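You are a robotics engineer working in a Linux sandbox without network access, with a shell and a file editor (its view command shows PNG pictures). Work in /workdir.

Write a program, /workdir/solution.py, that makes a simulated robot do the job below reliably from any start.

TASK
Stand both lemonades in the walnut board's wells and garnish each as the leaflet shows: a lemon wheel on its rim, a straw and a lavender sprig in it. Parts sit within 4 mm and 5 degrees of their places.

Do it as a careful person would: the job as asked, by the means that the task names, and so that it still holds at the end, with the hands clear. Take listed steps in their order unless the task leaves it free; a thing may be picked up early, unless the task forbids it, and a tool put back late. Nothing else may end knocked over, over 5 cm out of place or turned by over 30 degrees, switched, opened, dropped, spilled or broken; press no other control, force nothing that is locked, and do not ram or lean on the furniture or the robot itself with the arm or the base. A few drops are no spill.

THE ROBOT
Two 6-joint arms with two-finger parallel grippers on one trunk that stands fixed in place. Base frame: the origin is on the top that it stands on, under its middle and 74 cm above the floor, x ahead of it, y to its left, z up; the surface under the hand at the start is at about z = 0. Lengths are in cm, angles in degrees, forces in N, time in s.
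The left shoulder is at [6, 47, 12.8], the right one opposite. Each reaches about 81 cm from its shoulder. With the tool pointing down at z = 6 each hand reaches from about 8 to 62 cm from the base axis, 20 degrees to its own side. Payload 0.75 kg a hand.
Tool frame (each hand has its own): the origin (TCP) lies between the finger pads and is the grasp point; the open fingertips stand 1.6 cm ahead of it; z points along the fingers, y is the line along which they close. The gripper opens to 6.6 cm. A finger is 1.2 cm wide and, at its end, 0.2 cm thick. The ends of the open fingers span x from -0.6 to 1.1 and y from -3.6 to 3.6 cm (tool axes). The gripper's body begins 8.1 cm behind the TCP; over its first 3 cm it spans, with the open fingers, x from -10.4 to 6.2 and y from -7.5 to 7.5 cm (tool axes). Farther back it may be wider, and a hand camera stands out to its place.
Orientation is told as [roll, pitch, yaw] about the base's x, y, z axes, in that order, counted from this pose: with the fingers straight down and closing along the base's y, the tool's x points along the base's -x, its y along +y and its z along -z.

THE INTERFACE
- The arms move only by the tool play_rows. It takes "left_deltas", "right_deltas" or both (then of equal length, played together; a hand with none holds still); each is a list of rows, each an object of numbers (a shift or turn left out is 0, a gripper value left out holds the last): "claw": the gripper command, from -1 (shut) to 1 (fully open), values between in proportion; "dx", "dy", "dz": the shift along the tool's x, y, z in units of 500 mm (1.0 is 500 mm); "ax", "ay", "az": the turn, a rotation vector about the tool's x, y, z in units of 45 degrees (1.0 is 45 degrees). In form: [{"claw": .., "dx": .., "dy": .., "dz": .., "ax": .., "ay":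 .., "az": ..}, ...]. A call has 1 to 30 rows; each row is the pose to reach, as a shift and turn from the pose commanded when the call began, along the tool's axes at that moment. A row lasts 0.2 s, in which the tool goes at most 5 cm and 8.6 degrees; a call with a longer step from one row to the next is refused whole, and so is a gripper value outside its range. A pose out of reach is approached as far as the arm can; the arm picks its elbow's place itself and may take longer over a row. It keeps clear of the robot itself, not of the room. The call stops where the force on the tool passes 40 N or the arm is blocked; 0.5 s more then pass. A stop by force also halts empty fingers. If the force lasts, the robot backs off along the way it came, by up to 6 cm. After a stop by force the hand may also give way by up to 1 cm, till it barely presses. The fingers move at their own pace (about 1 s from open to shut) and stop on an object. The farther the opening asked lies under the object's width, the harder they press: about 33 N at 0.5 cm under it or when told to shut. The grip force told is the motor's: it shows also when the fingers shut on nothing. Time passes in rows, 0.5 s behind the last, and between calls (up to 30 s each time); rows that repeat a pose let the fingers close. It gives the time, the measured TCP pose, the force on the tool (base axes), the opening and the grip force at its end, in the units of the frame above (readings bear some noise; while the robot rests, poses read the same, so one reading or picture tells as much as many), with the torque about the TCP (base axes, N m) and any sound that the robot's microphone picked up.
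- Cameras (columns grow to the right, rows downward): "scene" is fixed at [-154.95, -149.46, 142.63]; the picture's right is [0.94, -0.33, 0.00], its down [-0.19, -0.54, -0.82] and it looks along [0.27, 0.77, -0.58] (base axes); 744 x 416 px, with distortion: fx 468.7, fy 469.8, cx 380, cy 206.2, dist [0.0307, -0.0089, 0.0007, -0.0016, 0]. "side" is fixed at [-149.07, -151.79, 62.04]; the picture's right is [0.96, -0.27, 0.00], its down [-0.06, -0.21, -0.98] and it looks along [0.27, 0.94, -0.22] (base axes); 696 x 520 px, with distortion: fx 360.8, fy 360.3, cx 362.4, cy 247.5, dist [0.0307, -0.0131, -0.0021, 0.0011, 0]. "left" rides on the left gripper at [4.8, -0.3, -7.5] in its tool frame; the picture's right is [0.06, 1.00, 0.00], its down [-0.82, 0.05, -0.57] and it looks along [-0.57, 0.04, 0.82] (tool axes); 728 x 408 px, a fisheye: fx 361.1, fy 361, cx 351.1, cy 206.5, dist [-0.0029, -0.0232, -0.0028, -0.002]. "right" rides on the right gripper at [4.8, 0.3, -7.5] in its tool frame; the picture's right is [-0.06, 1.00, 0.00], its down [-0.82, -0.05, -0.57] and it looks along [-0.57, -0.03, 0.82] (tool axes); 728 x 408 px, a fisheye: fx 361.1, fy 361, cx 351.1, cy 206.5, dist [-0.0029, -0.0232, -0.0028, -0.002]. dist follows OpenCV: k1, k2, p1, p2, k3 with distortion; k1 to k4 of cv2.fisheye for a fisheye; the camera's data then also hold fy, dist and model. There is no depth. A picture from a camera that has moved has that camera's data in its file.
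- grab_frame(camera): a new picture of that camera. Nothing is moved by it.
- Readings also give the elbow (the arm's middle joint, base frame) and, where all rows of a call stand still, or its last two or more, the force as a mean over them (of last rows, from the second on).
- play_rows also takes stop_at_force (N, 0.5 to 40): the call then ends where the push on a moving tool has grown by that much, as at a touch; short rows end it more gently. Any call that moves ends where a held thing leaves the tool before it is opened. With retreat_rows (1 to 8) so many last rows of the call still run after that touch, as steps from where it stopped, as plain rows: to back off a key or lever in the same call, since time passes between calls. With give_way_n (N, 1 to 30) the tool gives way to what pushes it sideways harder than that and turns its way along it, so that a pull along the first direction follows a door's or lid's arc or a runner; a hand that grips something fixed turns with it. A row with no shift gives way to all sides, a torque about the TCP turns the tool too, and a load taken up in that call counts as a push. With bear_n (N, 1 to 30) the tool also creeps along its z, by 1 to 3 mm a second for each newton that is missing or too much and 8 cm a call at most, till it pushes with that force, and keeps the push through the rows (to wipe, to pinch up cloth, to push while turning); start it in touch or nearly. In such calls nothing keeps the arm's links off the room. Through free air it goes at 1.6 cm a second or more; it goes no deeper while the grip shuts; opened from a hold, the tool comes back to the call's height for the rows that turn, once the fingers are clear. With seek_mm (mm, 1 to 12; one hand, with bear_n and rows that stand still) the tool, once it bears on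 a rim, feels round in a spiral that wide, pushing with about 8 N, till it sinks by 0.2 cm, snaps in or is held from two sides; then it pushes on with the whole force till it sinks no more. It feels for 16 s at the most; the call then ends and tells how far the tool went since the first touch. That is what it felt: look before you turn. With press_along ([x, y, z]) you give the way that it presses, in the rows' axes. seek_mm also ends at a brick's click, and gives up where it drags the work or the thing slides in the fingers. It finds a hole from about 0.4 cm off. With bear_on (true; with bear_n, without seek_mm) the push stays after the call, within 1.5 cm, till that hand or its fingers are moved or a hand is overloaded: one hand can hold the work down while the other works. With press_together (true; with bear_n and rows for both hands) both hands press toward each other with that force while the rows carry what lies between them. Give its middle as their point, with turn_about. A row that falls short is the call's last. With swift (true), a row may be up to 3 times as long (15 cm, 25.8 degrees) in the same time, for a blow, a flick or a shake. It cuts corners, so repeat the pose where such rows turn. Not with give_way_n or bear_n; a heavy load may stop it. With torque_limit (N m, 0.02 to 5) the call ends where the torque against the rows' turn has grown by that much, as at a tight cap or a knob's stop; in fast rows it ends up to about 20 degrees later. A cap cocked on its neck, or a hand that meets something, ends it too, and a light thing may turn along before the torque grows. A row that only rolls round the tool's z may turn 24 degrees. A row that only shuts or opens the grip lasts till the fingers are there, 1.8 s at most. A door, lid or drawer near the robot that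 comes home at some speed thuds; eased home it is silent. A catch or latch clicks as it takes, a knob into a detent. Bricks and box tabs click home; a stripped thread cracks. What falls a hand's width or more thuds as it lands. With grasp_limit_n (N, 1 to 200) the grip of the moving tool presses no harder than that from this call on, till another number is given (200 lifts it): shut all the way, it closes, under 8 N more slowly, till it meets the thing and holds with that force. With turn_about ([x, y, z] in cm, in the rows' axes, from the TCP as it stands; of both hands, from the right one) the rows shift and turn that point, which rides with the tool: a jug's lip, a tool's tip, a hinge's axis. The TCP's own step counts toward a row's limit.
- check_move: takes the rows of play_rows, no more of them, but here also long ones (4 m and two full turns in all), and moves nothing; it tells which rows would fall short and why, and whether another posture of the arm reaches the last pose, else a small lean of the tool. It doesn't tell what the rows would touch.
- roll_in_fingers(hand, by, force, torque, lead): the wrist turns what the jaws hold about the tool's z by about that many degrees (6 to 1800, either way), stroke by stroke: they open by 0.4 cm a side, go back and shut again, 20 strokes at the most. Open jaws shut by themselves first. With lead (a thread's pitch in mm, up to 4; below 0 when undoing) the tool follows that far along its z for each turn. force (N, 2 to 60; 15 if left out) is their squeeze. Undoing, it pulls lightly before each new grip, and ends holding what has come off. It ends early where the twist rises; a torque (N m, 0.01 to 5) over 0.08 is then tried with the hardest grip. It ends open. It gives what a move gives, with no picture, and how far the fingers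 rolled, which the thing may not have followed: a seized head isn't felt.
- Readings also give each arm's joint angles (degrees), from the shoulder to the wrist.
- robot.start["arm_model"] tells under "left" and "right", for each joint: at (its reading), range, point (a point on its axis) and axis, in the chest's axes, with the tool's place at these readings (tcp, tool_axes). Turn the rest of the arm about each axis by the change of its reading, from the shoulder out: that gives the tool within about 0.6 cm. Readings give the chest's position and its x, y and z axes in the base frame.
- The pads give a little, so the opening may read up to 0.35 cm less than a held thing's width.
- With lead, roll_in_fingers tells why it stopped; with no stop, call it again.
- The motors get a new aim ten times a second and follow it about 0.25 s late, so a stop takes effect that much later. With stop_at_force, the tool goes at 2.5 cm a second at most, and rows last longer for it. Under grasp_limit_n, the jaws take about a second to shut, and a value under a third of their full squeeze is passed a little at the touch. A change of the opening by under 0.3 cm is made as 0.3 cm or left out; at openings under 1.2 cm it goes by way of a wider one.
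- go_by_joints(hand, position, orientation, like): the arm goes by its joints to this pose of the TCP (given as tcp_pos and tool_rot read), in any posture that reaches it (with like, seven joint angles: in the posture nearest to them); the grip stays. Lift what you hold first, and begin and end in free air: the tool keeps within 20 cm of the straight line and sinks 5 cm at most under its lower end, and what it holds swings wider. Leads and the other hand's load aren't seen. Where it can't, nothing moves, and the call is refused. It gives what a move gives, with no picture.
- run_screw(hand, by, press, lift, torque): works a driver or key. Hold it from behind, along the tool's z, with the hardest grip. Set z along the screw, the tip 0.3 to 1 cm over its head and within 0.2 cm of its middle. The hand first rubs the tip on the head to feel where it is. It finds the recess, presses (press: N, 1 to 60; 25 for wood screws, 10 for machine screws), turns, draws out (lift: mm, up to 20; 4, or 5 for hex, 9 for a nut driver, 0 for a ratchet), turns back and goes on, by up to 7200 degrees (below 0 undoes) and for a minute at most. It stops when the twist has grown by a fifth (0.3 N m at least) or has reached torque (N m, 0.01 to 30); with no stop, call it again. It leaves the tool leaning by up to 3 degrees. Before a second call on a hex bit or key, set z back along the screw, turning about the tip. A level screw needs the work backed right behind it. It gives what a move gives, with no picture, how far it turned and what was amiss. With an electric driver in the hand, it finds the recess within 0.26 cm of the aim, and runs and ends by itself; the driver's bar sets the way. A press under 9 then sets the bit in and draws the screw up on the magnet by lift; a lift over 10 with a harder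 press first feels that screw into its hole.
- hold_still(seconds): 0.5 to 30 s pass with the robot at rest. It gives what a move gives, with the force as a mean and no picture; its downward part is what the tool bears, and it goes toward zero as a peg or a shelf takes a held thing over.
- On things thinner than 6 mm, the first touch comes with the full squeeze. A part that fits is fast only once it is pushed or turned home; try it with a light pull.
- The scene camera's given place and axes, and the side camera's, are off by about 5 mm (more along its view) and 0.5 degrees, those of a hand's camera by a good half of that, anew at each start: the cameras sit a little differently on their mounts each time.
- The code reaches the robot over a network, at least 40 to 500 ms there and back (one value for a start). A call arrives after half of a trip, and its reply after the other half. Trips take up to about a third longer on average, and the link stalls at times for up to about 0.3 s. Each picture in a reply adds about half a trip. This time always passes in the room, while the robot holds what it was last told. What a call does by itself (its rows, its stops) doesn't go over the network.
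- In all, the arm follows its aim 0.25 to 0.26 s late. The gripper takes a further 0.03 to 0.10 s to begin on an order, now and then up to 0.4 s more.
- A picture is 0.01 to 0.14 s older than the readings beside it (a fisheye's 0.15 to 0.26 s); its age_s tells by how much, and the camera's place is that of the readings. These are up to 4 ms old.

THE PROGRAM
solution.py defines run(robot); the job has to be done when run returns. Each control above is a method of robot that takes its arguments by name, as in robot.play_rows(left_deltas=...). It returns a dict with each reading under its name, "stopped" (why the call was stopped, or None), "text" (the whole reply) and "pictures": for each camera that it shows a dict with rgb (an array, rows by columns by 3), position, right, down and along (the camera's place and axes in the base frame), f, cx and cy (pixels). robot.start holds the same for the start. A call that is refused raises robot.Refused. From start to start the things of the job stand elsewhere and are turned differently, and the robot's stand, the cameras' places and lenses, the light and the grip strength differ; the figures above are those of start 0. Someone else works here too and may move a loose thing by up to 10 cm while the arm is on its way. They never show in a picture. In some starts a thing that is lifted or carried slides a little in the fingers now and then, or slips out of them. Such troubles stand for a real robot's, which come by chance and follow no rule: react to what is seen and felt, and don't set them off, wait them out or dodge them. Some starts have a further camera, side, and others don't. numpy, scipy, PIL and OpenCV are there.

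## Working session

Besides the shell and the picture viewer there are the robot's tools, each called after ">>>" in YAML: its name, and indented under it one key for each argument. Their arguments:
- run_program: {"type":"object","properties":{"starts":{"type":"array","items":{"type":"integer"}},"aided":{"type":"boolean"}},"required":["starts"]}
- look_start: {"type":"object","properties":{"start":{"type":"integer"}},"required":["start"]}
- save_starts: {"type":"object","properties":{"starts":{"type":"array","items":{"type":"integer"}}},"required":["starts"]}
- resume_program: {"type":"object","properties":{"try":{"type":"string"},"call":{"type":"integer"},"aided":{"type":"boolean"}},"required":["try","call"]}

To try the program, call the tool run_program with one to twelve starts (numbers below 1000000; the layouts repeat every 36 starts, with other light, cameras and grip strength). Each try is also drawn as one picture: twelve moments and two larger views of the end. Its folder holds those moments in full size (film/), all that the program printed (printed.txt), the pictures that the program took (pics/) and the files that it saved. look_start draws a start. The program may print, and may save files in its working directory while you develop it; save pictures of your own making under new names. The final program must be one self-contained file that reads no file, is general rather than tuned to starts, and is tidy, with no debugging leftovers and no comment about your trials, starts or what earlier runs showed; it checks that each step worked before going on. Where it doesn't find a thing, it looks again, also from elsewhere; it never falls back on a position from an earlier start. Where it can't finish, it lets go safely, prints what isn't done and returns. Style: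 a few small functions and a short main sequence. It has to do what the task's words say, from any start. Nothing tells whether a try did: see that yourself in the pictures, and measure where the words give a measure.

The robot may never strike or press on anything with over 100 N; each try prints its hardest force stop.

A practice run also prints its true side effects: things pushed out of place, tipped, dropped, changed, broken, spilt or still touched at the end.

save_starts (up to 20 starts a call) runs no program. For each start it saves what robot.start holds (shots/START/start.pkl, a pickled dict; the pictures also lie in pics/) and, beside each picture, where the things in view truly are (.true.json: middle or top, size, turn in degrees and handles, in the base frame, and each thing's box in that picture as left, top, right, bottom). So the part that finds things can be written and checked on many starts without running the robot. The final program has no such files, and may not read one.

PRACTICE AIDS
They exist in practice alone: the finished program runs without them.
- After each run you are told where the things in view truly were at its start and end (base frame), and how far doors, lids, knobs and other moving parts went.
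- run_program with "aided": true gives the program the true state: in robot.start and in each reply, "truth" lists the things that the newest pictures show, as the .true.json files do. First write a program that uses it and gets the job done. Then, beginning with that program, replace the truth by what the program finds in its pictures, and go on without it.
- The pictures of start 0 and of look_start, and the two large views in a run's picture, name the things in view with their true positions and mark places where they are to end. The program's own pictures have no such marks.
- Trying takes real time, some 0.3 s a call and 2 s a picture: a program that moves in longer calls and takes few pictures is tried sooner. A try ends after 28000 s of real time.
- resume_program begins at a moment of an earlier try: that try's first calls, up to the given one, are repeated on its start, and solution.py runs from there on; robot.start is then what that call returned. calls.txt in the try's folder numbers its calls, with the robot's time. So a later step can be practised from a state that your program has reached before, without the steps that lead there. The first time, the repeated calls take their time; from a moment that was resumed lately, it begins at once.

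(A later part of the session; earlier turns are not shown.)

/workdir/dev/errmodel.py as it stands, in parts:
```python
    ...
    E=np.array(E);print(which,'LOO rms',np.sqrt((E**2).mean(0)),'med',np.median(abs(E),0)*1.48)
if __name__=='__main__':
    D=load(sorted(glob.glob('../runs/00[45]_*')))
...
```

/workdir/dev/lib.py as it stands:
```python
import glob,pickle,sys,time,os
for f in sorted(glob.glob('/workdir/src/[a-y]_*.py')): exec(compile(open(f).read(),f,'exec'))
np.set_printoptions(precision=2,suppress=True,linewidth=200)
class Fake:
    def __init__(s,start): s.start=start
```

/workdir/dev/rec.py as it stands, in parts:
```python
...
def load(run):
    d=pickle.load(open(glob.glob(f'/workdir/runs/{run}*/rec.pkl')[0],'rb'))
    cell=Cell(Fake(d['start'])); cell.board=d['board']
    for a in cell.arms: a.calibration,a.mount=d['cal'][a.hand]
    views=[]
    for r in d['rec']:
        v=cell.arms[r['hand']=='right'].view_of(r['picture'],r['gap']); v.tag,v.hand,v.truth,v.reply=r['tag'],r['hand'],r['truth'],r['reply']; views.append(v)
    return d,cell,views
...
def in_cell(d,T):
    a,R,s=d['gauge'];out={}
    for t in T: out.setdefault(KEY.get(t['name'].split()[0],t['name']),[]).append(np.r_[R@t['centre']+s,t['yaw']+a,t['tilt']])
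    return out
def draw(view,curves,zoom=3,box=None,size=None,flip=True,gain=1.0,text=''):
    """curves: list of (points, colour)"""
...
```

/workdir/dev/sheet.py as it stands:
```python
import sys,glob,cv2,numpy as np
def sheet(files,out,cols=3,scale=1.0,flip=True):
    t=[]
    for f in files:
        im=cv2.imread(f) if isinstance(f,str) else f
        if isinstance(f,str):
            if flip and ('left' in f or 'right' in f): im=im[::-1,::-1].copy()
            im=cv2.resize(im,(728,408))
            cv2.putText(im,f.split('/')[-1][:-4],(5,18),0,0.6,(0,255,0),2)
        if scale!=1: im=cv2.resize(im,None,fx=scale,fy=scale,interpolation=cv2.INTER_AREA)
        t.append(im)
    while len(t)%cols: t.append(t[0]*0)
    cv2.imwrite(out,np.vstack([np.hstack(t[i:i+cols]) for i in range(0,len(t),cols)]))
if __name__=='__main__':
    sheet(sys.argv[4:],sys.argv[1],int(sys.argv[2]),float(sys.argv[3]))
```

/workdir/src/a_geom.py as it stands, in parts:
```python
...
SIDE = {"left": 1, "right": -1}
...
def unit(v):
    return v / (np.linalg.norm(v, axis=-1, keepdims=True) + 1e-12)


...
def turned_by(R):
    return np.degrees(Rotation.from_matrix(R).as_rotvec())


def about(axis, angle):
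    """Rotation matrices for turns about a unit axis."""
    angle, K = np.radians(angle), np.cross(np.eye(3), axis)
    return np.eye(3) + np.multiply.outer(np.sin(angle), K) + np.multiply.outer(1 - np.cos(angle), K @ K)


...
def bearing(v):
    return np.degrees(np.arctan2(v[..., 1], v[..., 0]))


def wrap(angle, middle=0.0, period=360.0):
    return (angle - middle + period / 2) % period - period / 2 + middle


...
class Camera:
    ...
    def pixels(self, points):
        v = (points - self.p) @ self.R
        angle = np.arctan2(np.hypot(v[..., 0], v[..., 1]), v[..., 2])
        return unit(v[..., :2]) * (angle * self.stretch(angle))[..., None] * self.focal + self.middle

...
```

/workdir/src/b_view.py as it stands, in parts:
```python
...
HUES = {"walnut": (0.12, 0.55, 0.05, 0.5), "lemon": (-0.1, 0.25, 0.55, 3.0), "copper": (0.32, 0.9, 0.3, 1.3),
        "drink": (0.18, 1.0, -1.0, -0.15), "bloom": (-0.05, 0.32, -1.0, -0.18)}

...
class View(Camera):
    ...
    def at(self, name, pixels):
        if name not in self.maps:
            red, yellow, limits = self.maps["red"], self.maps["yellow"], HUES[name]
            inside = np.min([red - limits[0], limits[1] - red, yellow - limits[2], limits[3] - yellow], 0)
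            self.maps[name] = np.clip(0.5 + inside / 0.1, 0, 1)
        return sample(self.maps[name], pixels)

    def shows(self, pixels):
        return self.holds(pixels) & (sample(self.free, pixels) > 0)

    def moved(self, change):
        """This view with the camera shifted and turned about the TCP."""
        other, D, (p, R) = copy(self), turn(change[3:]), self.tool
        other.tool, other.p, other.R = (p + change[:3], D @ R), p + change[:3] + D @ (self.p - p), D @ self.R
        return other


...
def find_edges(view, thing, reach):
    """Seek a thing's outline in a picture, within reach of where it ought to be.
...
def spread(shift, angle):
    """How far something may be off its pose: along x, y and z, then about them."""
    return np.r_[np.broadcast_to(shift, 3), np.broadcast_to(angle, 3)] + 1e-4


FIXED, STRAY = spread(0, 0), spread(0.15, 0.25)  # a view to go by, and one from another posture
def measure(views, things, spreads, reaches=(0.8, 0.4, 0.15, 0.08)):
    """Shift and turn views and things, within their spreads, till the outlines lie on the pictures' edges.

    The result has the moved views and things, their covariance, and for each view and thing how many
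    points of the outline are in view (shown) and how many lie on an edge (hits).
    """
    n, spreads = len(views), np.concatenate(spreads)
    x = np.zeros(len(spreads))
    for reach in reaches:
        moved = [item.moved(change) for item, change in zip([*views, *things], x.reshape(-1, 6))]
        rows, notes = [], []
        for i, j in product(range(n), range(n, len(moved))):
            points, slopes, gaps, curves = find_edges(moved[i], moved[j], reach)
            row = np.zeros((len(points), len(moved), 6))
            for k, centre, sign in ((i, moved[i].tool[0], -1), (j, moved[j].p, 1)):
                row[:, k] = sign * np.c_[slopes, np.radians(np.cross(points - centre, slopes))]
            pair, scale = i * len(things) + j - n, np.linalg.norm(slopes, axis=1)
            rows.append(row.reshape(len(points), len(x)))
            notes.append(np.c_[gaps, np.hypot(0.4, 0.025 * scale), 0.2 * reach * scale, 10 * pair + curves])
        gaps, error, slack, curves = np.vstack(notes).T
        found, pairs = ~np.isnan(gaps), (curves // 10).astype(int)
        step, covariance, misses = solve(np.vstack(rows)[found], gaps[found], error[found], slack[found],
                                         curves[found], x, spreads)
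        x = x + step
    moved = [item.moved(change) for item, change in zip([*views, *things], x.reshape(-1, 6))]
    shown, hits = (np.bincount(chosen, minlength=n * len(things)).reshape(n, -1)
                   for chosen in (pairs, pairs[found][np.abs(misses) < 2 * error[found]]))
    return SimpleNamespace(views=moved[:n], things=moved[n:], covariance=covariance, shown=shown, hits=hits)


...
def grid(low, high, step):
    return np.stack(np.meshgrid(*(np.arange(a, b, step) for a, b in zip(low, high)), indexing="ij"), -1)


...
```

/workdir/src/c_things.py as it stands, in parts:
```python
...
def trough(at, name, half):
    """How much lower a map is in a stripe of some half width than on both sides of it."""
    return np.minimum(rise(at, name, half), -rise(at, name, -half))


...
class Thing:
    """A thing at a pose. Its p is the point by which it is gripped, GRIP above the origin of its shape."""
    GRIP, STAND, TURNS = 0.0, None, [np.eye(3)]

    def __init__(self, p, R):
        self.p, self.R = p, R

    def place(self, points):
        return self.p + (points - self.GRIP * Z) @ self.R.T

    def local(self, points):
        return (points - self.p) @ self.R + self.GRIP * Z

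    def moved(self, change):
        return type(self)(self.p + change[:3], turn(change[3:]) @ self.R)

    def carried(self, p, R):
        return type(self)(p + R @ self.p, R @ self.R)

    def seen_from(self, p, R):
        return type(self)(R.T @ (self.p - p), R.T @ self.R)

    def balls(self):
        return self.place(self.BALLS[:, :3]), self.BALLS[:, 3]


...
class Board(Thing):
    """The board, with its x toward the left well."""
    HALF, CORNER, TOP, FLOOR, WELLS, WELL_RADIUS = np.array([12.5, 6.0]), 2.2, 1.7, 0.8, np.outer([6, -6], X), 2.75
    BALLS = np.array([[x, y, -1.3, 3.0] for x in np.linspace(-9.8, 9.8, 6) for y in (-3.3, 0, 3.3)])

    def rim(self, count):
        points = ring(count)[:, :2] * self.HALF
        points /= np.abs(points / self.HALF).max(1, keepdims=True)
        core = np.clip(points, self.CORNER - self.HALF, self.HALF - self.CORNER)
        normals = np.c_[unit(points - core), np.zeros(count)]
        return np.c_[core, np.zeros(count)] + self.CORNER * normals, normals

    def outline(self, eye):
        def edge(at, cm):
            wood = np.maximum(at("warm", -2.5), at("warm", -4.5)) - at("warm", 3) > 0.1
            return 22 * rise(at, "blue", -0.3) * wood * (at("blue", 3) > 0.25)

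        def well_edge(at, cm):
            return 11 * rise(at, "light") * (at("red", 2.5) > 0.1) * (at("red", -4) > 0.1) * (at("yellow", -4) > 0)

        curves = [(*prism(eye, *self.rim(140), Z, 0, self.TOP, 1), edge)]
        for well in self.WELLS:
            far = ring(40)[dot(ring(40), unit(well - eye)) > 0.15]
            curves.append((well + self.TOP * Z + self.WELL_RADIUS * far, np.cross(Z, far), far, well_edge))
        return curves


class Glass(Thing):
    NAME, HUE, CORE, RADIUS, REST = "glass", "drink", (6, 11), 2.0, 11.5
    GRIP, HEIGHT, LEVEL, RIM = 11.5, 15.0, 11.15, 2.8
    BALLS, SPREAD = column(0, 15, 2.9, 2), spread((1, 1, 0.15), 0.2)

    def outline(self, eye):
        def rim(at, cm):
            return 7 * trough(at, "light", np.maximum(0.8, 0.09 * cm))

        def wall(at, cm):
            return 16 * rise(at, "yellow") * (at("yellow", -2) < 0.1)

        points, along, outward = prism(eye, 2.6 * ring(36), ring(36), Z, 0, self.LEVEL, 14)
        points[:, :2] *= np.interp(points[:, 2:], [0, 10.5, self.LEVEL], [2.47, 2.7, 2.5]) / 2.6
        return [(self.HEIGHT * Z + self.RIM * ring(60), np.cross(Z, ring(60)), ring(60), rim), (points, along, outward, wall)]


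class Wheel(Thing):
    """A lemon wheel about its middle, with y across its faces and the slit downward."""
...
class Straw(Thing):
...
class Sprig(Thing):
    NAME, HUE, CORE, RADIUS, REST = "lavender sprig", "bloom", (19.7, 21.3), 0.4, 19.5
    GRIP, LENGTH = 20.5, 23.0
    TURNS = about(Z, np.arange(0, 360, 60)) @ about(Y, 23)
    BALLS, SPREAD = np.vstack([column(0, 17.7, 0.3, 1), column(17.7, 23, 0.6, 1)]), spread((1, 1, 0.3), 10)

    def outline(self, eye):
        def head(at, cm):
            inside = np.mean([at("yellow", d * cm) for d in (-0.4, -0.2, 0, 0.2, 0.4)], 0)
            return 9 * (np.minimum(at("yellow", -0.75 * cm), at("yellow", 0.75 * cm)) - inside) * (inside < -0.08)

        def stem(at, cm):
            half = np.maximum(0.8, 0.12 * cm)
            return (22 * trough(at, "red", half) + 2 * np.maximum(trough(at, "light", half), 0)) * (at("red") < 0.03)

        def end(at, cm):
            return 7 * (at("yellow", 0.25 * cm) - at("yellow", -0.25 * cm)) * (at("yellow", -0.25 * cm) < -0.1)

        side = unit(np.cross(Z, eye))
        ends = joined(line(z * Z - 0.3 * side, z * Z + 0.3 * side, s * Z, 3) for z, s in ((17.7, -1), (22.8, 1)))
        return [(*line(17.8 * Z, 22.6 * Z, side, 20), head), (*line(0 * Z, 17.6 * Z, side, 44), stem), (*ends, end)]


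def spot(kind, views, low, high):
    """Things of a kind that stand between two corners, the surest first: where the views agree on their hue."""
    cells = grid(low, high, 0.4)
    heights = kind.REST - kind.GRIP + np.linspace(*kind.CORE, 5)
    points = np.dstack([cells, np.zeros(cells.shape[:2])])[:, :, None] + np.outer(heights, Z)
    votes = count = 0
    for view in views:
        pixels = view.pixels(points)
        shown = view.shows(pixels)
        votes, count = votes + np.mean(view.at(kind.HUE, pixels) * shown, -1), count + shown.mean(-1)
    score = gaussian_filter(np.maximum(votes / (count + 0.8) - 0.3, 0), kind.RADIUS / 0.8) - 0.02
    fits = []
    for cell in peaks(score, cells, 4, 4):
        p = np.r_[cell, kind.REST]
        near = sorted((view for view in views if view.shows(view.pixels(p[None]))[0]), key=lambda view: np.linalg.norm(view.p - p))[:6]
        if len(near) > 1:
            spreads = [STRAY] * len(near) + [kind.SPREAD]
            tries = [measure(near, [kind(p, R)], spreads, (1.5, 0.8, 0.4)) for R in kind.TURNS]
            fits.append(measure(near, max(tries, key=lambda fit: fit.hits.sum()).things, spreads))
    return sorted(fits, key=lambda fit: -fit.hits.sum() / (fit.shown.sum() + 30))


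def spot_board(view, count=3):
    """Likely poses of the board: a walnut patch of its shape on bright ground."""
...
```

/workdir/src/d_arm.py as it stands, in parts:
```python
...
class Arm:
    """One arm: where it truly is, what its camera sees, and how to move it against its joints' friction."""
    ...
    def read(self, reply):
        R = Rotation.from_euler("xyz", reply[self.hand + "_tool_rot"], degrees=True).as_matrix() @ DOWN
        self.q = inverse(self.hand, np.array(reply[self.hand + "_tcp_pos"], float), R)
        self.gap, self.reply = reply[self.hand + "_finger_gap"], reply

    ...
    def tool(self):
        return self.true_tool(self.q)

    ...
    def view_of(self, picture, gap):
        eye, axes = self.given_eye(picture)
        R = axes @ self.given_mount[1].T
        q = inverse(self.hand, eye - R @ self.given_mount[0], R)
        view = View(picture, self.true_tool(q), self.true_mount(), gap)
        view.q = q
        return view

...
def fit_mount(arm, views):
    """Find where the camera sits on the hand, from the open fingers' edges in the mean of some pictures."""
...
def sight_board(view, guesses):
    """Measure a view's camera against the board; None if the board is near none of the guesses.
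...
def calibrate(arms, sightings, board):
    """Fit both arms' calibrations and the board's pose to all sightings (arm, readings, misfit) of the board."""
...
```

View /tmp/s.png

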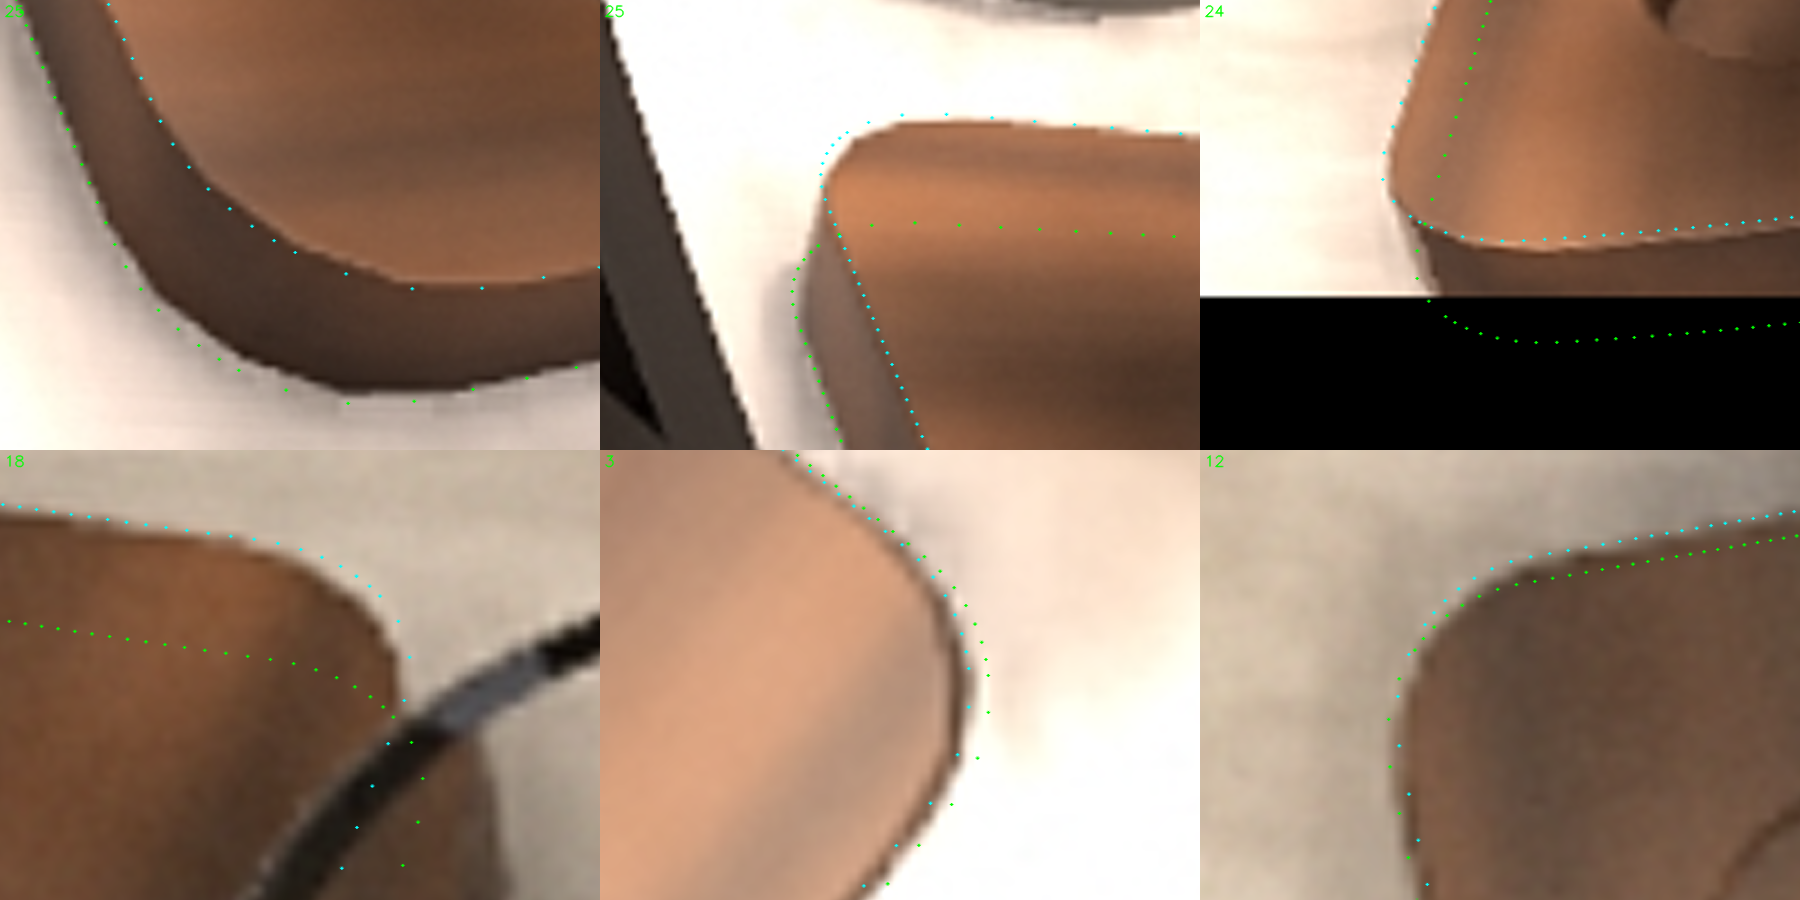

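```bash
cd /workdir && cat > dev/data.py <<'E'
exec(open('/workdir/dev/rec.py').read())
def old_runs():
    """(name, start, {hand:[pictures]})"""
    for d in sorted(glob.glob('/workdir/runs/00[45]_*')):
        L=pickle.load(open(d+'/log.pkl','rb'));F=pickle.load(open(d+'/fits.pkl','rb'))
        yield d[-8:],L[0][1],{h:[f[2] for f in F if f[0]==h][1:] for h in SIDE}
    d=pickle.load(open('/workdir/runs/009_start3/rec.pkl','rb'))
    yield 'start3',d['start'],{h:[r['picture'] for r in d['rec'][:18] if r['hand']==h] for h in SIDE}
def calibrated(start,pics):
    arms=[Arm(Fake(start),h) for h in SIDE];S=[];board=None
    for a in arms[::-1]:
        fit_mount(a,[a.view_of(p,6.6) for p in pics[a.hand][:6]])
        for p in pics[a.hand]:
            v=a.view_of(p,6.6);n=sum(s[0] is a for s in S)
            s=sight_board(v,spot_board(v) if n<1 else [board]+spot_board(v,1))
            if s:
                S.append((a,v.q,s[1]))
                if n<2: board=calibrate(arms,S,s[0] if board is None else board)
    board=calibrate(arms,S,board)
    return arms,board,[a.view_of(p,6.6) for a in arms for p in pics[a.hand]]
E
cat > /tmp/t.py <<'E'
exec(open('/workdir/dev/data.py').read())
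Board.CORNER=2.5
rows=[]
for name,start,pics in old_runs():
    arms,board,W=calibrated(start,pics)
    for v in W:
        f=measure([v],[board],[spread(.5,.7),FIXED],(.6,.3,.2))
        if f.hits.sum()<100: continue
        pts,sl,g,c=find_edges(f.views[0],board,.35);l=board.local(pts);sc=np.linalg.norm(sl[:,:2],axis=1)
        rows.append(np.c_[l,g/sc,c,sc,g])
A=np.vstack(rows);A=A[~np.isnan(A[:,3])];np.save('/tmp/A.npy',A)
import matplotlib;matplotlib.use('Agg');import matplotlib.pyplot as plt
fig,ax=plt.subplots(2,1,figsize=(14,6))
for top,col in((0,'g'),(1,'c')):
    B=A[(A[:,4]==0)&(np.abs(A[:,2]-1.7*top)<.01)];ang=np.degrees(np.arctan2(B[:,1]/6,B[:,0]/12.5));k=np.round(ang/3)
    ax[0].plot(np.unique(k)*3,[np.median(B[k==u,3]) for u in np.unique(k)],col+'.-')
for w,col in((1,'r'),(2,'b')):
    B=A[A[:,4]==w];ang=np.degrees(np.arctan2(B[:,1],B[:,0]-(6 if w==1 else -6)));k=np.round(ang/9)
    ax[1].plot(np.unique(k)*9,[np.median(B[k==u,3]) for u in np.unique(k)],col+'.-')
for a in ax:a.grid()
plt.tight_layout();plt.savefig('/tmp/s.png',dpi=80)
E
python3 /tmp/t.py
```

```text
Traceback (most recent call last):
  File "/tmp/t.py", line 12, in <module>
    import matplotlib;matplotlib.use('Agg');import matplotlib.pyplot as plt
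    ^^^^^^^^^^^^^^^^^
ModuleNotFoundError: No module named 'matplotlib'
```

```bash
cd /workdir && cat > /tmp/t.py <<'E'
import numpy as np
A=np.load('/tmp/A.npy');np.set_printoptions(linewidth=200)
def prof(B,u,edges): return np.array([round(100*np.median(B[(u>=a)&(u<b),3])) if ((u>=a)&(u<b)).sum()>8 else 99 for a,b in zip(edges,edges[1:])])
for top in(0,1):
    B=A[(A[:,4]==0)&(np.abs(A[:,2]-1.7*top)<.01)];print('top' if top else 'bottom')
    for s in(1,-1):
        C=B[(s*B[:,1]>5.99)];print(' long',s,prof(C,C[:,0],np.arange(-10,10.1,2)))
        C=B[(s*B[:,0]>12.49)];print(' short',s,prof(C,C[:,1],np.arange(-3.5,3.6,1.4)))
    for sx,sy in((1,1),(-1,1),(-1,-1),(1,-1)):
        C=B[(sx*B[:,0]>10)&(sy*B[:,1]>3.5)];print(' corner',sx,sy,prof(C,np.degrees(np.arctan2(sy*C[:,1]-3.5,sx*C[:,0]-10)),np.arange(0,91,11.25)))
for w in(1,2):
    B=A[A[:,4]==w];print('well',w,prof(B,np.degrees(np.arctan2(B[:,1],B[:,0]-(6 if w==1 else -6))),np.arange(-180,181,30)))
print(np.median(A[:,5]))
E
python3 /tmp/t.py
```

```text
bottom
 long 1 [0 1 3 1 2 1 1 1 1 0]
 short 1 [3 3 3 3 3]
 long -1 [5 5 4 4 4 4 4 4 4 3]
 short -1 [3 3 3 2 3]
 corner 1 1 [-1  0  1  0  0 99  0 99]
 corner -1 1 [-1 -1 -1 -1 -1 99 -1 99]
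 corner -1 -1 [-1 -1 -1  0  0 99  4 99]
 corner 1 -1 [-1  0  0 -1 -1 99  0 99]
top
 long 1 [2 3 3 3 3 3 3 3 3 3]
 short 1 [7 8 7 7 6]
 long -1 [5 5 5 5 5 5 5 5 4 3]
 short -1 [7 7 7 6 7]
 corner 1 1 [ 3  2  2  2  0 99  1 99]
 corner -1 1 [ 3  3  2  2 -2 99  0 99]
 corner -1 -1 [ 5  5  4  4  2 99  4 99]
 corner 1 -1 [ 4  5  3  3  0 99  0 99]
well 1 [-3 -3 -2 -2 -2 -2 -2 -2  0 -1 -3 -3]
well 2 [-6 -3 -1 -2 -4 -6 -5 -3 -1 -2  0  0]
6.80019332323769
```

```bash
cd /workdir && sed -i 's/rise(at, "blue", -0.3)/rise(at, "blue")/; s/np.array(\[12.5, 6.0\]), 2.2, 1.7, 0.8, np.outer(\[6, -6\], X), 2.75/np.array([12.5, 6.0]), 2.58, 1.7, 0.8, np.outer([6, -6], X), 2.73/' src/c_things.py && cat > dev/t_survey.py <<'E'
exec(open('/workdir/dev/data.py').read())
KINDS=((Glass,'glass',(-14,-5),(45,48),7.5),(Sprig,'sprig',(-14,-5),(45,48),11.5),(Wheel,'wheel',(-14,-48),(48,5),0),(Straw,'straw',(-14,-48),(48,5),10))
def gauged(tr,board):
    tb=[t for t in tr if 'board' in t['name']][0];a=wrap(bearing(board.R[:,0])-tb['yaw'],0,180);R=about(Z,a)
    return in_cell(dict(gauge=(a,R,board.p-R@np.r_[tb['centre'][:2],0])),tr),a
def report(W,tr,board,kinds=KINDS):
    T,a=gauged(tr,board);print('   gauge yaw %.2f'%a)
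    for kind,k,lo,hi,c in kinds:
        F=spot(kind,W,lo,hi);s=f'   {k:6}'
        for f in F:
            th=f.things[0];m=th.place(c*Z);t=min(T[k],key=lambda t:np.linalg.norm(t[:3]-m));e=m-t[:3]
            s+=(' [%5.2f %5.2f %5.2f]'%tuple(e) if np.linalg.norm(e)<4 else ' FALSE')+(' y%.1f'%wrap(bearing(th.R[:,0])-t[3],0,180) if k=='wheel' else ' t%.0f'%np.degrees(np.arccos(th.R[2,2])) if k=='sprig' else '')+' %.2f'%(f.hits.sum()/(f.shown.sum()+30))
        print(s)
if __name__=='__main__':
  for name,start,pics in old_runs():
    arms,board,W=calibrated(start,pics);print(name,end='');report(W,start['truth'],board)
E
python3 dev/t_survey.py
```

```text
4_start0   gauge yaw 0.01
   glass  [-0.16 -0.03 -0.48] 0.50 [-0.17  0.26 -0.36] 0.35 [-0.16  0.30 -0.28] 0.30 FALSE 0.06
   sprig  [-1.79  0.66  0.90] t28 0.38 [ 0.92 -1.12 -1.16] t15 0.32
   wheel  [-0.28 -0.02  0.13] y0.8 0.55 [-0.22 -0.18  0.09] y-1.0 0.50 [-1.82 -1.57  0.01] y67.8 0.20 [-0.43  2.27  0.00] y79.8 0.14
   straw  [-0.13 -0.22 -0.21] 0.58 [ 0.03 -0.07 -0.21] 0.54
_start12   gauge yaw 0.23
   glass  [-0.14 -0.08 -0.48] 0.67 [-0.09 -0.02 -0.66] 0.65 [-0.35 -0.12 -0.49] 0.53 FALSE 0.09
   sprig  [ 0.12 -0.01 -0.60] t22 0.45 [-0.42  0.22  0.02] t21 0.33
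   wheel  [ 0.03 -0.15 -0.32] y-0.0 0.58 [-0.05 -0.05 -0.47] y-0.1 0.44
   straw  [ 0.35  0.30 -0.34] 0.72 [ 0.14 -0.01 -0.20] 0.56
_start19   gauge yaw 0.34
   glass  [-0.09  0.09 -0.15] 0.56 [-0.16 -0.15 -0.25] 0.56
   sprig  [-0.15  0.23  0.11] t24 0.35 [-0.23  0.27 -0.12] t24 0.33
   wheel  [-0.02 -0.26 -0.27] y0.0 0.46 [-0.17 -0.16 -0.22] y-0.9 0.45
   straw  [ 0.13 -0.18 -0.05] 0.54 [-0.05 -0.19  0.06] 0.46
5_start2   gauge yaw 0.29
   glass  [ 0.00 -0.07 -0.31] 0.56 FALSE 0.09 FALSE 0.04
   sprig  [ 0.32 -0.26 -0.50] t19 0.35 [-0.99  1.07  0.82] t30 0.28
   wheel  [-0.28 -0.06 -0.35] y1.2 0.57 [ 0.22 -0.18  0.10] y5.0 0.37 FALSE y-62.2 0.27
   straw  [ 0.18 -0.03 -0.12] 0.56 [ 0.07 -0.07 -0.19] 0.52
_start24   gauge yaw -0.49
   glass  [-0.65 -0.39 -0.37] 0.46 [-0.60 -0.20 -0.24] 0.44 FALSE 0.05
   sprig  [ 0.42 -0.26 -0.57] t18 0.39 [-0.26  0.10 -0.08] t24 0.31
   wheel  [ 0.21 -0.16 -0.38] y-0.0 0.56 [ 0.20 -0.12 -0.35] y0.0 0.45 [-2.83  1.20  0.20] y3.1 0.21 [ 0.06  2.33  0.01] y82.1 0.15
   straw  [ 0.29  0.05 -0.02] 0.66 [ 0.44 -0.04 -0.21] 0.64
_start28   gauge yaw -0.34
   glass  [-0.58 -0.08 -0.40] 0.54 [-0.17  0.12 -0.39] 0.53 FALSE 0.03 FALSE 0.03
   sprig  [-0.37  0.42  0.17] t22 0.37 [-0.21  0.58  0.09] t27 0.29 FALSE t20 0.28
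   wheel  [ 0.16 -0.13 -0.30] y0.6 0.57 [ 0.04 -0.03 -0.37] y-0.2 0.51
   straw  [ 0.27  0.44 -0.15] 0.73 [ 0.33  0.30 -0.12] 0.70
5_start6   gauge yaw 0.45
   glass  [-0.59  0.01 -0.29] 0.49 [-0.80 -0.43 -0.60] 0.42 FALSE 0.05
   sprig  [-0.52  1.37  1.15] t32 0.37 [ 0.18 -0.24 -0.64] t20 0.36
   wheel  [ 0.00 -0.31 -0.36] y0.4 0.51 [ 0.01 -0.26 -0.34] y-0.3 0.49 [-1.41  2.19  0.02] y87.5 0.15
   straw  [ 0.05 -0.10 -0.11] 0.58 [ 0.12 -0.17 -0.03] 0.57
start3   gauge yaw -0.33
   glass  [-0.13  0.24 -0.21] 0.48 [-0.02  0.25 -0.11] 0.46 FALSE 0.06
   sprig  [ 0.08  0.03 -0.13] t23 0.41 [-0.23 -0.05 -0.47] t24 0.36
   wheel  [-0.20 -0.11 -0.28] y-0.0 0.66 [-0.13  0.00 -0.31] y0.0 0.55
   straw  [-0.10 -0.17 -0.18] 0.66 [-0.25 -0.36  0.05] 0.51
```

```bash
cd /workdir && cat > /tmp/t.py <<'E'
exec(open('/workdir/dev/t_survey.py').read().split("if __name__")[0])
def truethings(T):
    return [Glass(g[:3]+4*Z,np.eye(3)) for g in T['glass']]+[Wheel(g[:3]+1.6*Z,about(Z,g[3])) for g in T['wheel']]+[Straw(g[:3]+8.3*Z,np.eye(3)) for g in T['straw']]
for name,start,pics in old_runs():
    arms,board,W=calibrated(start,pics);T,a=gauged(start['truth'],board);th=truethings(T)
    W=W[::2];f=measure(W,[board]+th,[spread(.5,.7)]*len(W)+[spread(.3,(0,0,.5))]+[spread(.05,.01)]*6,(.8,.4,.2,.1,.1))
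    D=np.array([np.r_[b.p-a.p,turned_by(b.R@a.R.T)] for a,b in zip(W,f.views)])
    print(name,'board',f.things[0].p-board.p,'%.2f'%turned_by(f.things[0].R@board.R.T)[2],'cam L',D[:len(D)//2].mean(0),'R',D[len(D)//2:].mean(0))
    print('     things dz',np.array([b.p[2]-a.p[2] for a,b in zip(th,f.things[1:])]))
E
python3 /tmp/t.py
```

```text
4_start0 board [ 0.1   0.11 -0.12] 0.11 cam L [ 0.22 -0.39  0.11  0.54  0.2   0.02] R [ 0.01  0.2  -0.02 -0.08 -0.29  0.19]
     things dz [-0.02 -0.02  0.04  0.01  0.01 -0.02]
_start12 board [-0.06  0.07 -0.16] -0.17 cam L [ 0.34 -0.2   0.41  0.58  0.28 -0.38] R [ 0.01  0.21 -0.08 -0.18  0.13 -0.05]
     things dz [ 0.01  0.02  0.01 -0.02 -0.01 -0.03]
_start19 board [-0.09  0.09 -0.22] -0.04 cam L [ 0.14 -0.1   0.01  0.35  0.19 -0.18] R [ 0.15  0.28 -0.04 -0.31  0.3   0.06]
     things dz [-0.    0.01 -0.04  0.04  0.02 -0.02]
5_start2 board [ 0.01  0.07 -0.11] -0.08 cam L [ 0.03 -0.18 -0.07  0.2  -0.15 -0.16] R [ 0.01  0.11 -0.03 -0.07 -0.03  0.04]
     things dz [-0.01  0.03  0.07 -0.01 -0.02 -0.04]
_start24 board [-0.1   0.14 -0.27] -0.37 cam L [ 0.35 -0.28 -0.3   0.31  0.18 -0.4 ] R [-0.09  0.21  0.11 -0.33  0.27 -0.33]
     things dz [-0.02  0.02  0.    0.07 -0.01 -0.04]
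_start28 board [ 0.03  0.05 -0.1 ] -0.42 cam L [ 0.34 -0.18  0.17  0.4   0.13 -0.5 ] R [-0.12  0.12 -0.04 -0.13  0.1  -0.33]
     things dz [-0.   -0.01  0.03 -0.   -0.01 -0.01]
5_start6 board [ 0.14  0.18 -0.17] -0.26 cam L [ 0.11 -0.24  0.08  0.56 -0.24 -0.3 ] R [-0.06  0.26  0.04 -0.19 -0.08 -0.24]
     things dz [-0.01 -0.01  0.03  0.04 -0.02 -0.04]
start3 board [ 0.08  0.02 -0.01] 0.23 cam L [ 0.12 -0.1   0.13  0.23  0.1   0.09] R [-0.08 -0.13 -0.08  0.11 -0.34  0.33]
     things dz [-0.    0.    0.04 -0.05  0.01  0.  ]
```

```bash
cd /workdir && cat >> dev/rec.py <<'E'
def overlay(view,things,zoom=3,size=(200,200),reach=.1,text='',gain=1.2):
    cur=[]
    for t in things:
        pts,sl,g,c=find_edges(view,t,reach);ok=np.abs(g)<1.2
        cur+=[(pts[ok],(0,255,0)),(pts[~ok],(0,0,255))]
    if not sum(len(c[0]) for c in cur): cur=[(things[0].p[None],(255,0,0))]
    return draw(view,cur,zoom,size=size,text=text,gain=gain)
E
cat > /tmp/t.py <<'E'
exec(open('/workdir/dev/t_survey.py').read().split("if __name__")[0])
ims=[]
for name,start,pics in old_runs():
    if name not in('4_start0','5_start6'): continue
    arms,board,W=calibrated(start,pics)
    f=spot(Sprig,W,(-14,-5),(45,48))[0]
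    ims+=[overlay(v,f.things,2,(150,210),text='%d cm'%np.linalg.norm(v.p-f.things[0].p)) for v in f.views]
sheet(ims,'/tmp/s.png',6)
E
python3 /tmp/t.py
```

```text
(no output)
```

View /tmp/s.png

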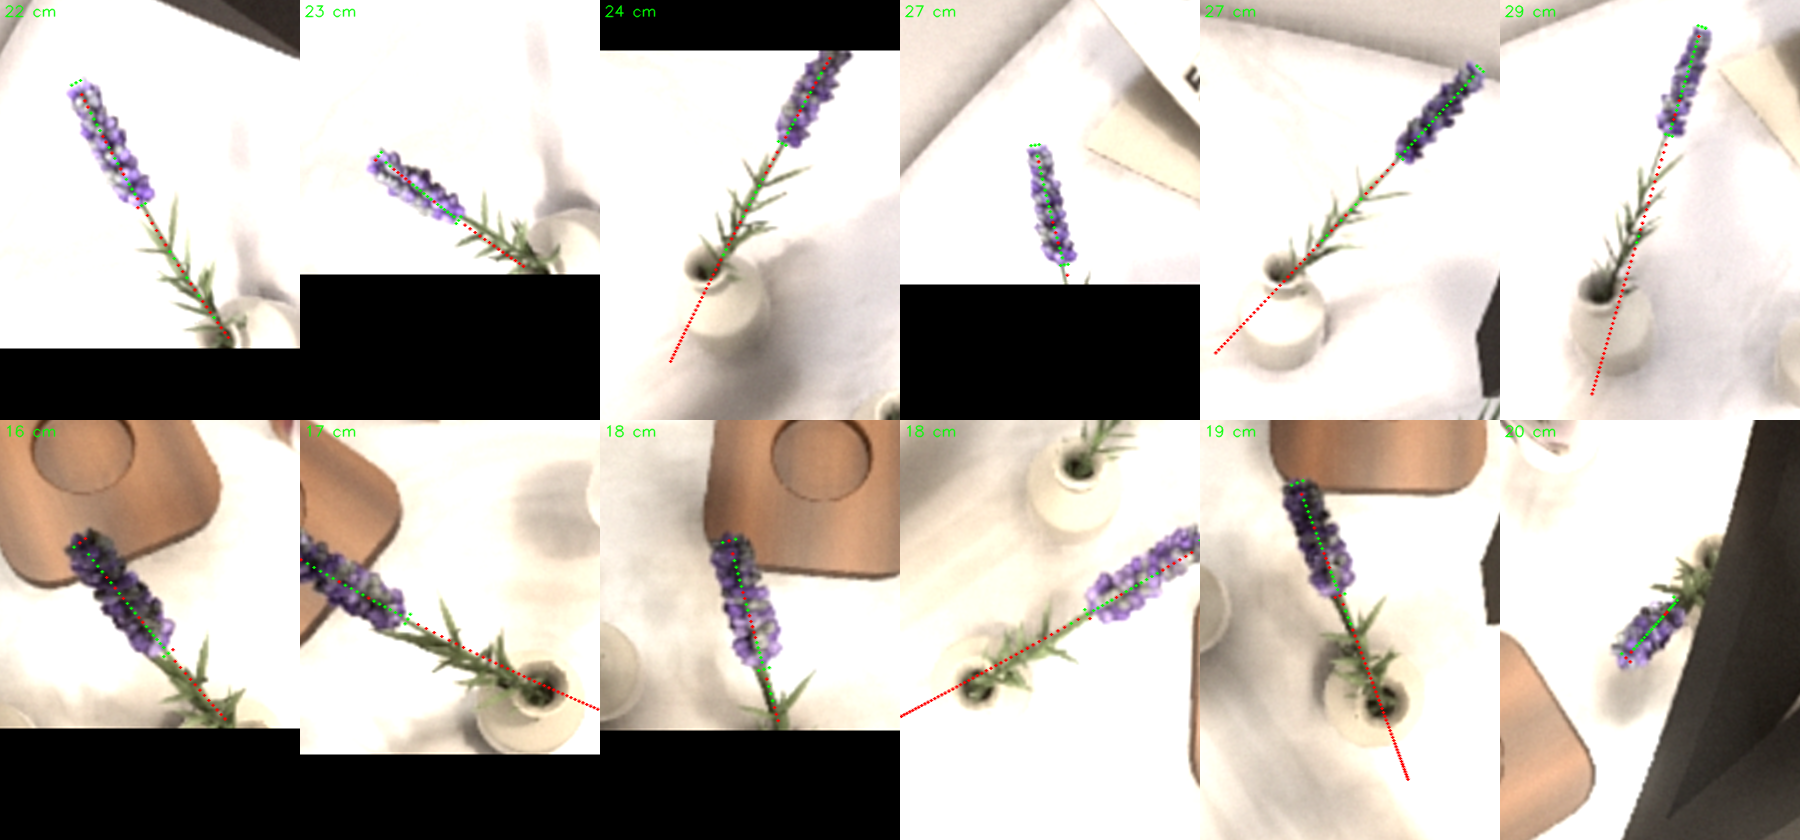

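```bash
cd /workdir && python3 - <<'E'
s=open('src/b_view.py').read()
s=s.replace('''"bloom": (-0.05, 0.32, -1.0, -0.18)}''','''"bloom": (-0.05, 0.32, -1.0, -0.15), "leaf": (-0.6, -0.03, 0.08, 0.9)}''')
s=s.replace("np.hypot(0.4, 0.025 * scale)","np.hypot(0.4, moved[j].FUZZ * scale)")
open('src/b_view.py','w').write(s)
s=open('src/c_things.py').read()
s=s.replace("GRIP, STAND, TURNS = 0.0, None, [np.eye(3)]","GRIP, FUZZ, TURNS = 0.0, 0.025, [np.eye(3)]")
s=s.replace("GRIP, LENGTH = 20.5, 23.0","GRIP, LENGTH, FUZZ = 20.5, 23.0, 0.08").replace("spread((1, 1, 0.3), 10)","spread((1, 1, 0.3), (3, 3, 25))")
a=s.index("        def stem(at, cm):");b=s.index("        def end(at, cm):")
s=s[:a]+'''        def stem(at, cm):
            core = np.mean([at("leaf", d * cm) for d in (-0.24, -0.12, -0.06, 0, 0, 0.06, 0.12, 0.24)], 0)
            return 5 * core * (1 - np.minimum(at("leaf", -1.2 * cm), at("leaf", 1.2 * cm))) * (
                1 + np.clip(trough(at, "light", np.maximum(0.8, 0.12 * cm)), 0, 0.3))

'''+s[b:]
s=s.replace('''        near = sorted((view for view in views if view.shows(view.pixels(p[None]))[0]), key=lambda view: np.linalg.norm(view.p - p))[:6]
''','''        near = varied([view for view in views if view.shows(view.pixels(p[None]))[0]], p, 6)
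''')
s=s.replace('''def spot(kind''','''def varied(views, point, count):
    """Some of the views, near to a point and from directions that differ."""
    sights = np.array([view.p - point for view in views]).reshape(-1, 3)
    apart, chosen = np.ones(len(views)), []
    for _ in range(min(count, len(views))):
        chosen.append(np.argmax(apart / np.linalg.norm(sights, axis=1)))
        apart = np.minimum(apart, np.linalg.norm(unit(sights) - unit(sights[chosen[-1]]), axis=1))
    return [views[i] for i in chosen]


def spot(kind''')
open('src/c_things.py','w').write(s)
E
cat >> dev/data.py <<'E'
def cached():
    f='/tmp/cached.pkl'
    if not os.path.exists(f):
        out=[]
        for name,start,pics in old_runs():
            arms,board,W=calibrated(start,pics);out.append((name,start,pics,[(a.calibration,a.mount) for a in arms],board.p,board.R))
        pickle.dump(out,open(f,'wb'))
    for name,start,pics,cal,p,R in pickle.load(open(f,'rb')):
        arms=[Arm(Fake(start),h) for h in SIDE]
        for a,c in zip(arms,cal): a.calibration,a.mount=c
        yield name,start,arms,Board(p,R),[a.view_of(p,6.6) for a in arms for p in pics[a.hand]]
E
cat > /tmp/t.py <<'E'
exec(open('/workdir/dev/t_survey.py').read().split("if __name__")[0])
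ims=[]
for name,start,arms,board,W in cached():
    print(name,end='');report(W,start['truth'],board,KINDS[1:2])
    if name in('4_start0','5_start2'):
        f=spot(Sprig,W,(-14,-5),(45,48))[1]
        for v in f.views:
            ims.append(overlay(v,f.things,2,(150,170),text='%d cm'%np.linalg.norm(v.p-f.things[0].p),reach=.3))
sheet(ims,'/tmp/s.png',6)
E
python3 /tmp/t.py
```

```text
4_start0   gauge yaw 0.01
   sprig  [-0.12  0.42 -0.34] t23 0.63 [-0.29  0.64  0.23] t25 0.55
_start12   gauge yaw 0.23
   sprig  [-0.07  0.28 -0.27] t23 0.62 [-0.51  0.45  0.47] t24 0.59
_start19   gauge yaw 0.34
   sprig  [ 0.08 -0.01  0.24] t24 0.63 [-0.06  0.15  0.03] t24 0.60 FALSE t23 0.02 FALSE t23 0.01
5_start2   gauge yaw 0.29
   sprig  [ 0.02  0.26 -0.17] t24 0.58 [-0.01  0.35 -0.14] t24 0.56
_start24   gauge yaw -0.49
   sprig  [-0.13  0.21 -0.21] t24 0.63 [-0.06  0.08  0.19] t23 0.48
_start28   gauge yaw -0.34
   sprig  [-0.51  0.56  0.26] t24 0.57 [-0.15  0.40 -0.00] t25 0.57 [-0.32 -0.04  0.08] t15 0.25
5_start6   gauge yaw 0.45
   sprig  [-0.22  0.32 -0.23] t24 0.61 [-0.09 -0.03 -0.31] t22 0.59
start3   gauge yaw -0.33
   sprig  [ 0.07  0.05 -0.16] t24 0.66 [ 0.05 -0.06 -0.36] t23 0.60 FALSE t23 0.00
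```

```bash
cd /workdir && sed -i 's/spread((1, 1, 0.15)/spread((1, 1, 0.3)/' src/c_things.py && cat > /tmp/t.py <<'E'
exec(open('/workdir/dev/rec.py').read())
rng=np.random.default_rng(0);ims=[]
def mk(kind,t):
    c={Glass:7.5,Wheel:0,Straw:10,Sprig:11.5}[kind];return kind(t[:3]+(kind.GRIP-c)*Z,about(Z,t[3]))
def trial(V,d,ids,held,target,show=True):
    views=[V[i] for i in ids];E=[]
    for k in range(4):
        h=held.moved(rng.normal(size=6)*spread(.3,1.5))
        f=measure(views,[h,target],[FIXED]+[spread(.3,.5)]*(len(ids)-1)+[spread(.4,3),spread(.4,.4)],(1.5,.8,.4,.15,.08))
        a,b=f.things;low={Glass:0,Wheel:0,Straw:0,Sprig:0}[type(a)]*Z
        E.append(np.r_[(a.place(low)-b.p)-(held.place(low)-target.p),turned_by(a.R@held.R.T)])
    E=np.array(E);print(type(held).__name__,ids,'err',E.mean(0),'sd',E.std(0),f.hits.ravel(),f.shown.ravel())
    if show: ims.extend(overlay(v,f.things,1.25,(300,280)) for v in f.views)
d,cell,V=load('009');board=Board(np.r_[d['board'][:2],0],about(Z,d['board'][2]))
for ids,k in(((23,24,25),0),((35,36,37),1)):
    T=in_cell(d,V[ids[0]].truth);trial(V,d,ids,mk(Glass,T['glass'][k]),board,k==0)
d,cell,V=load('010');T0=in_cell(d,V[-1].truth)
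def near(T,k,p): return min(T[k],key=lambda t:np.linalg.norm(t[:3]-p))
for ids,kind,k in(((8,9),Wheel,'wheel'),((25,26),Wheel,'wheel'),((16,15),Wheel,'wheel'),((41,42),Straw,'straw'),((52,53),Straw,'straw'),((63,64),Sprig,'sprig'),((74,75),Sprig,'sprig')):
    T=in_cell(d,V[ids[0]].truth+V[ids[1]].truth);t=near(T,k,V[ids[0]].tool[0]-8*Z*(kind!=Wheel));trial(V,d,ids,mk(kind,t),mk(Glass,near(T,'glass',t[:3])),ids[0] not in(52,16))
sheet(ims,'/tmp/s.png',5)
E
python3 /tmp/t.py
```

```text
Glass (23, 24, 25) err [-0.02 -0.08  0.16 -0.54 -0.97 -2.48] sd [0.01 0.02 0.01 0.05 0.1  0.38] [18 11 46 79 27 95] [ 74  43 124 146  52 128]
Glass (35, 36, 37) err [ 0.01  0.01  0.07 -0.49 -1.17  0.95] sd [0.06 0.04 0.01 0.57 0.33 1.34] [17 27 37 87 12 74] [ 77  89 122 140  85 138]
Wheel (8, 9) err [-0.04  0.03  0.05  0.52 -0.22 -0.33] sd [0.06 0.   0.   1.15 0.79 0.66] [16 18 54 42] [38 21 66 67]
Wheel (25, 26) err [ 0.03 -0.03  0.02  1.92  0.23 -1.63] sd [0.01 0.01 0.   0.63 0.12 0.2 ] [36 51 55 37] [40 79 79 56]
Wheel (16, 15) err [-0.04 -0.01  0.03 -1.26  0.14  0.04] sd [0.01 0.04 0.03 0.24 0.16 0.13] [25 18 44 24] [40 59 62 65]
Straw (41, 42) err [ 0.37  0.79 -0.25  0.42 -0.17  0.76] sd [0.07 0.07 0.06 0.07 0.08 1.05] [21  0 69 32] [ 23   0  92 124]
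Straw (52, 53) err [ 0.31  0.79 -0.06  0.1  -0.2  -0.68] sd [0.02 0.03 0.02 0.08 0.04 1.79] [21  0 74 26] [ 22   0  96 124]
Sprig (63, 64) err [ 0.06 -0.32  0.05 -0.29  0.51 -0.23] sd [0.16 0.32 0.25 0.55 0.4  1.05] [24  0 54 24] [30  0 70 97]
Sprig (74, 75) err [ 0.72 -0.57  0.25  0.96 -0.76  0.8 ] sd [0.01 0.01 0.07 0.09 0.03 1.07] [26  0 37 43] [36  0 46 93]
```

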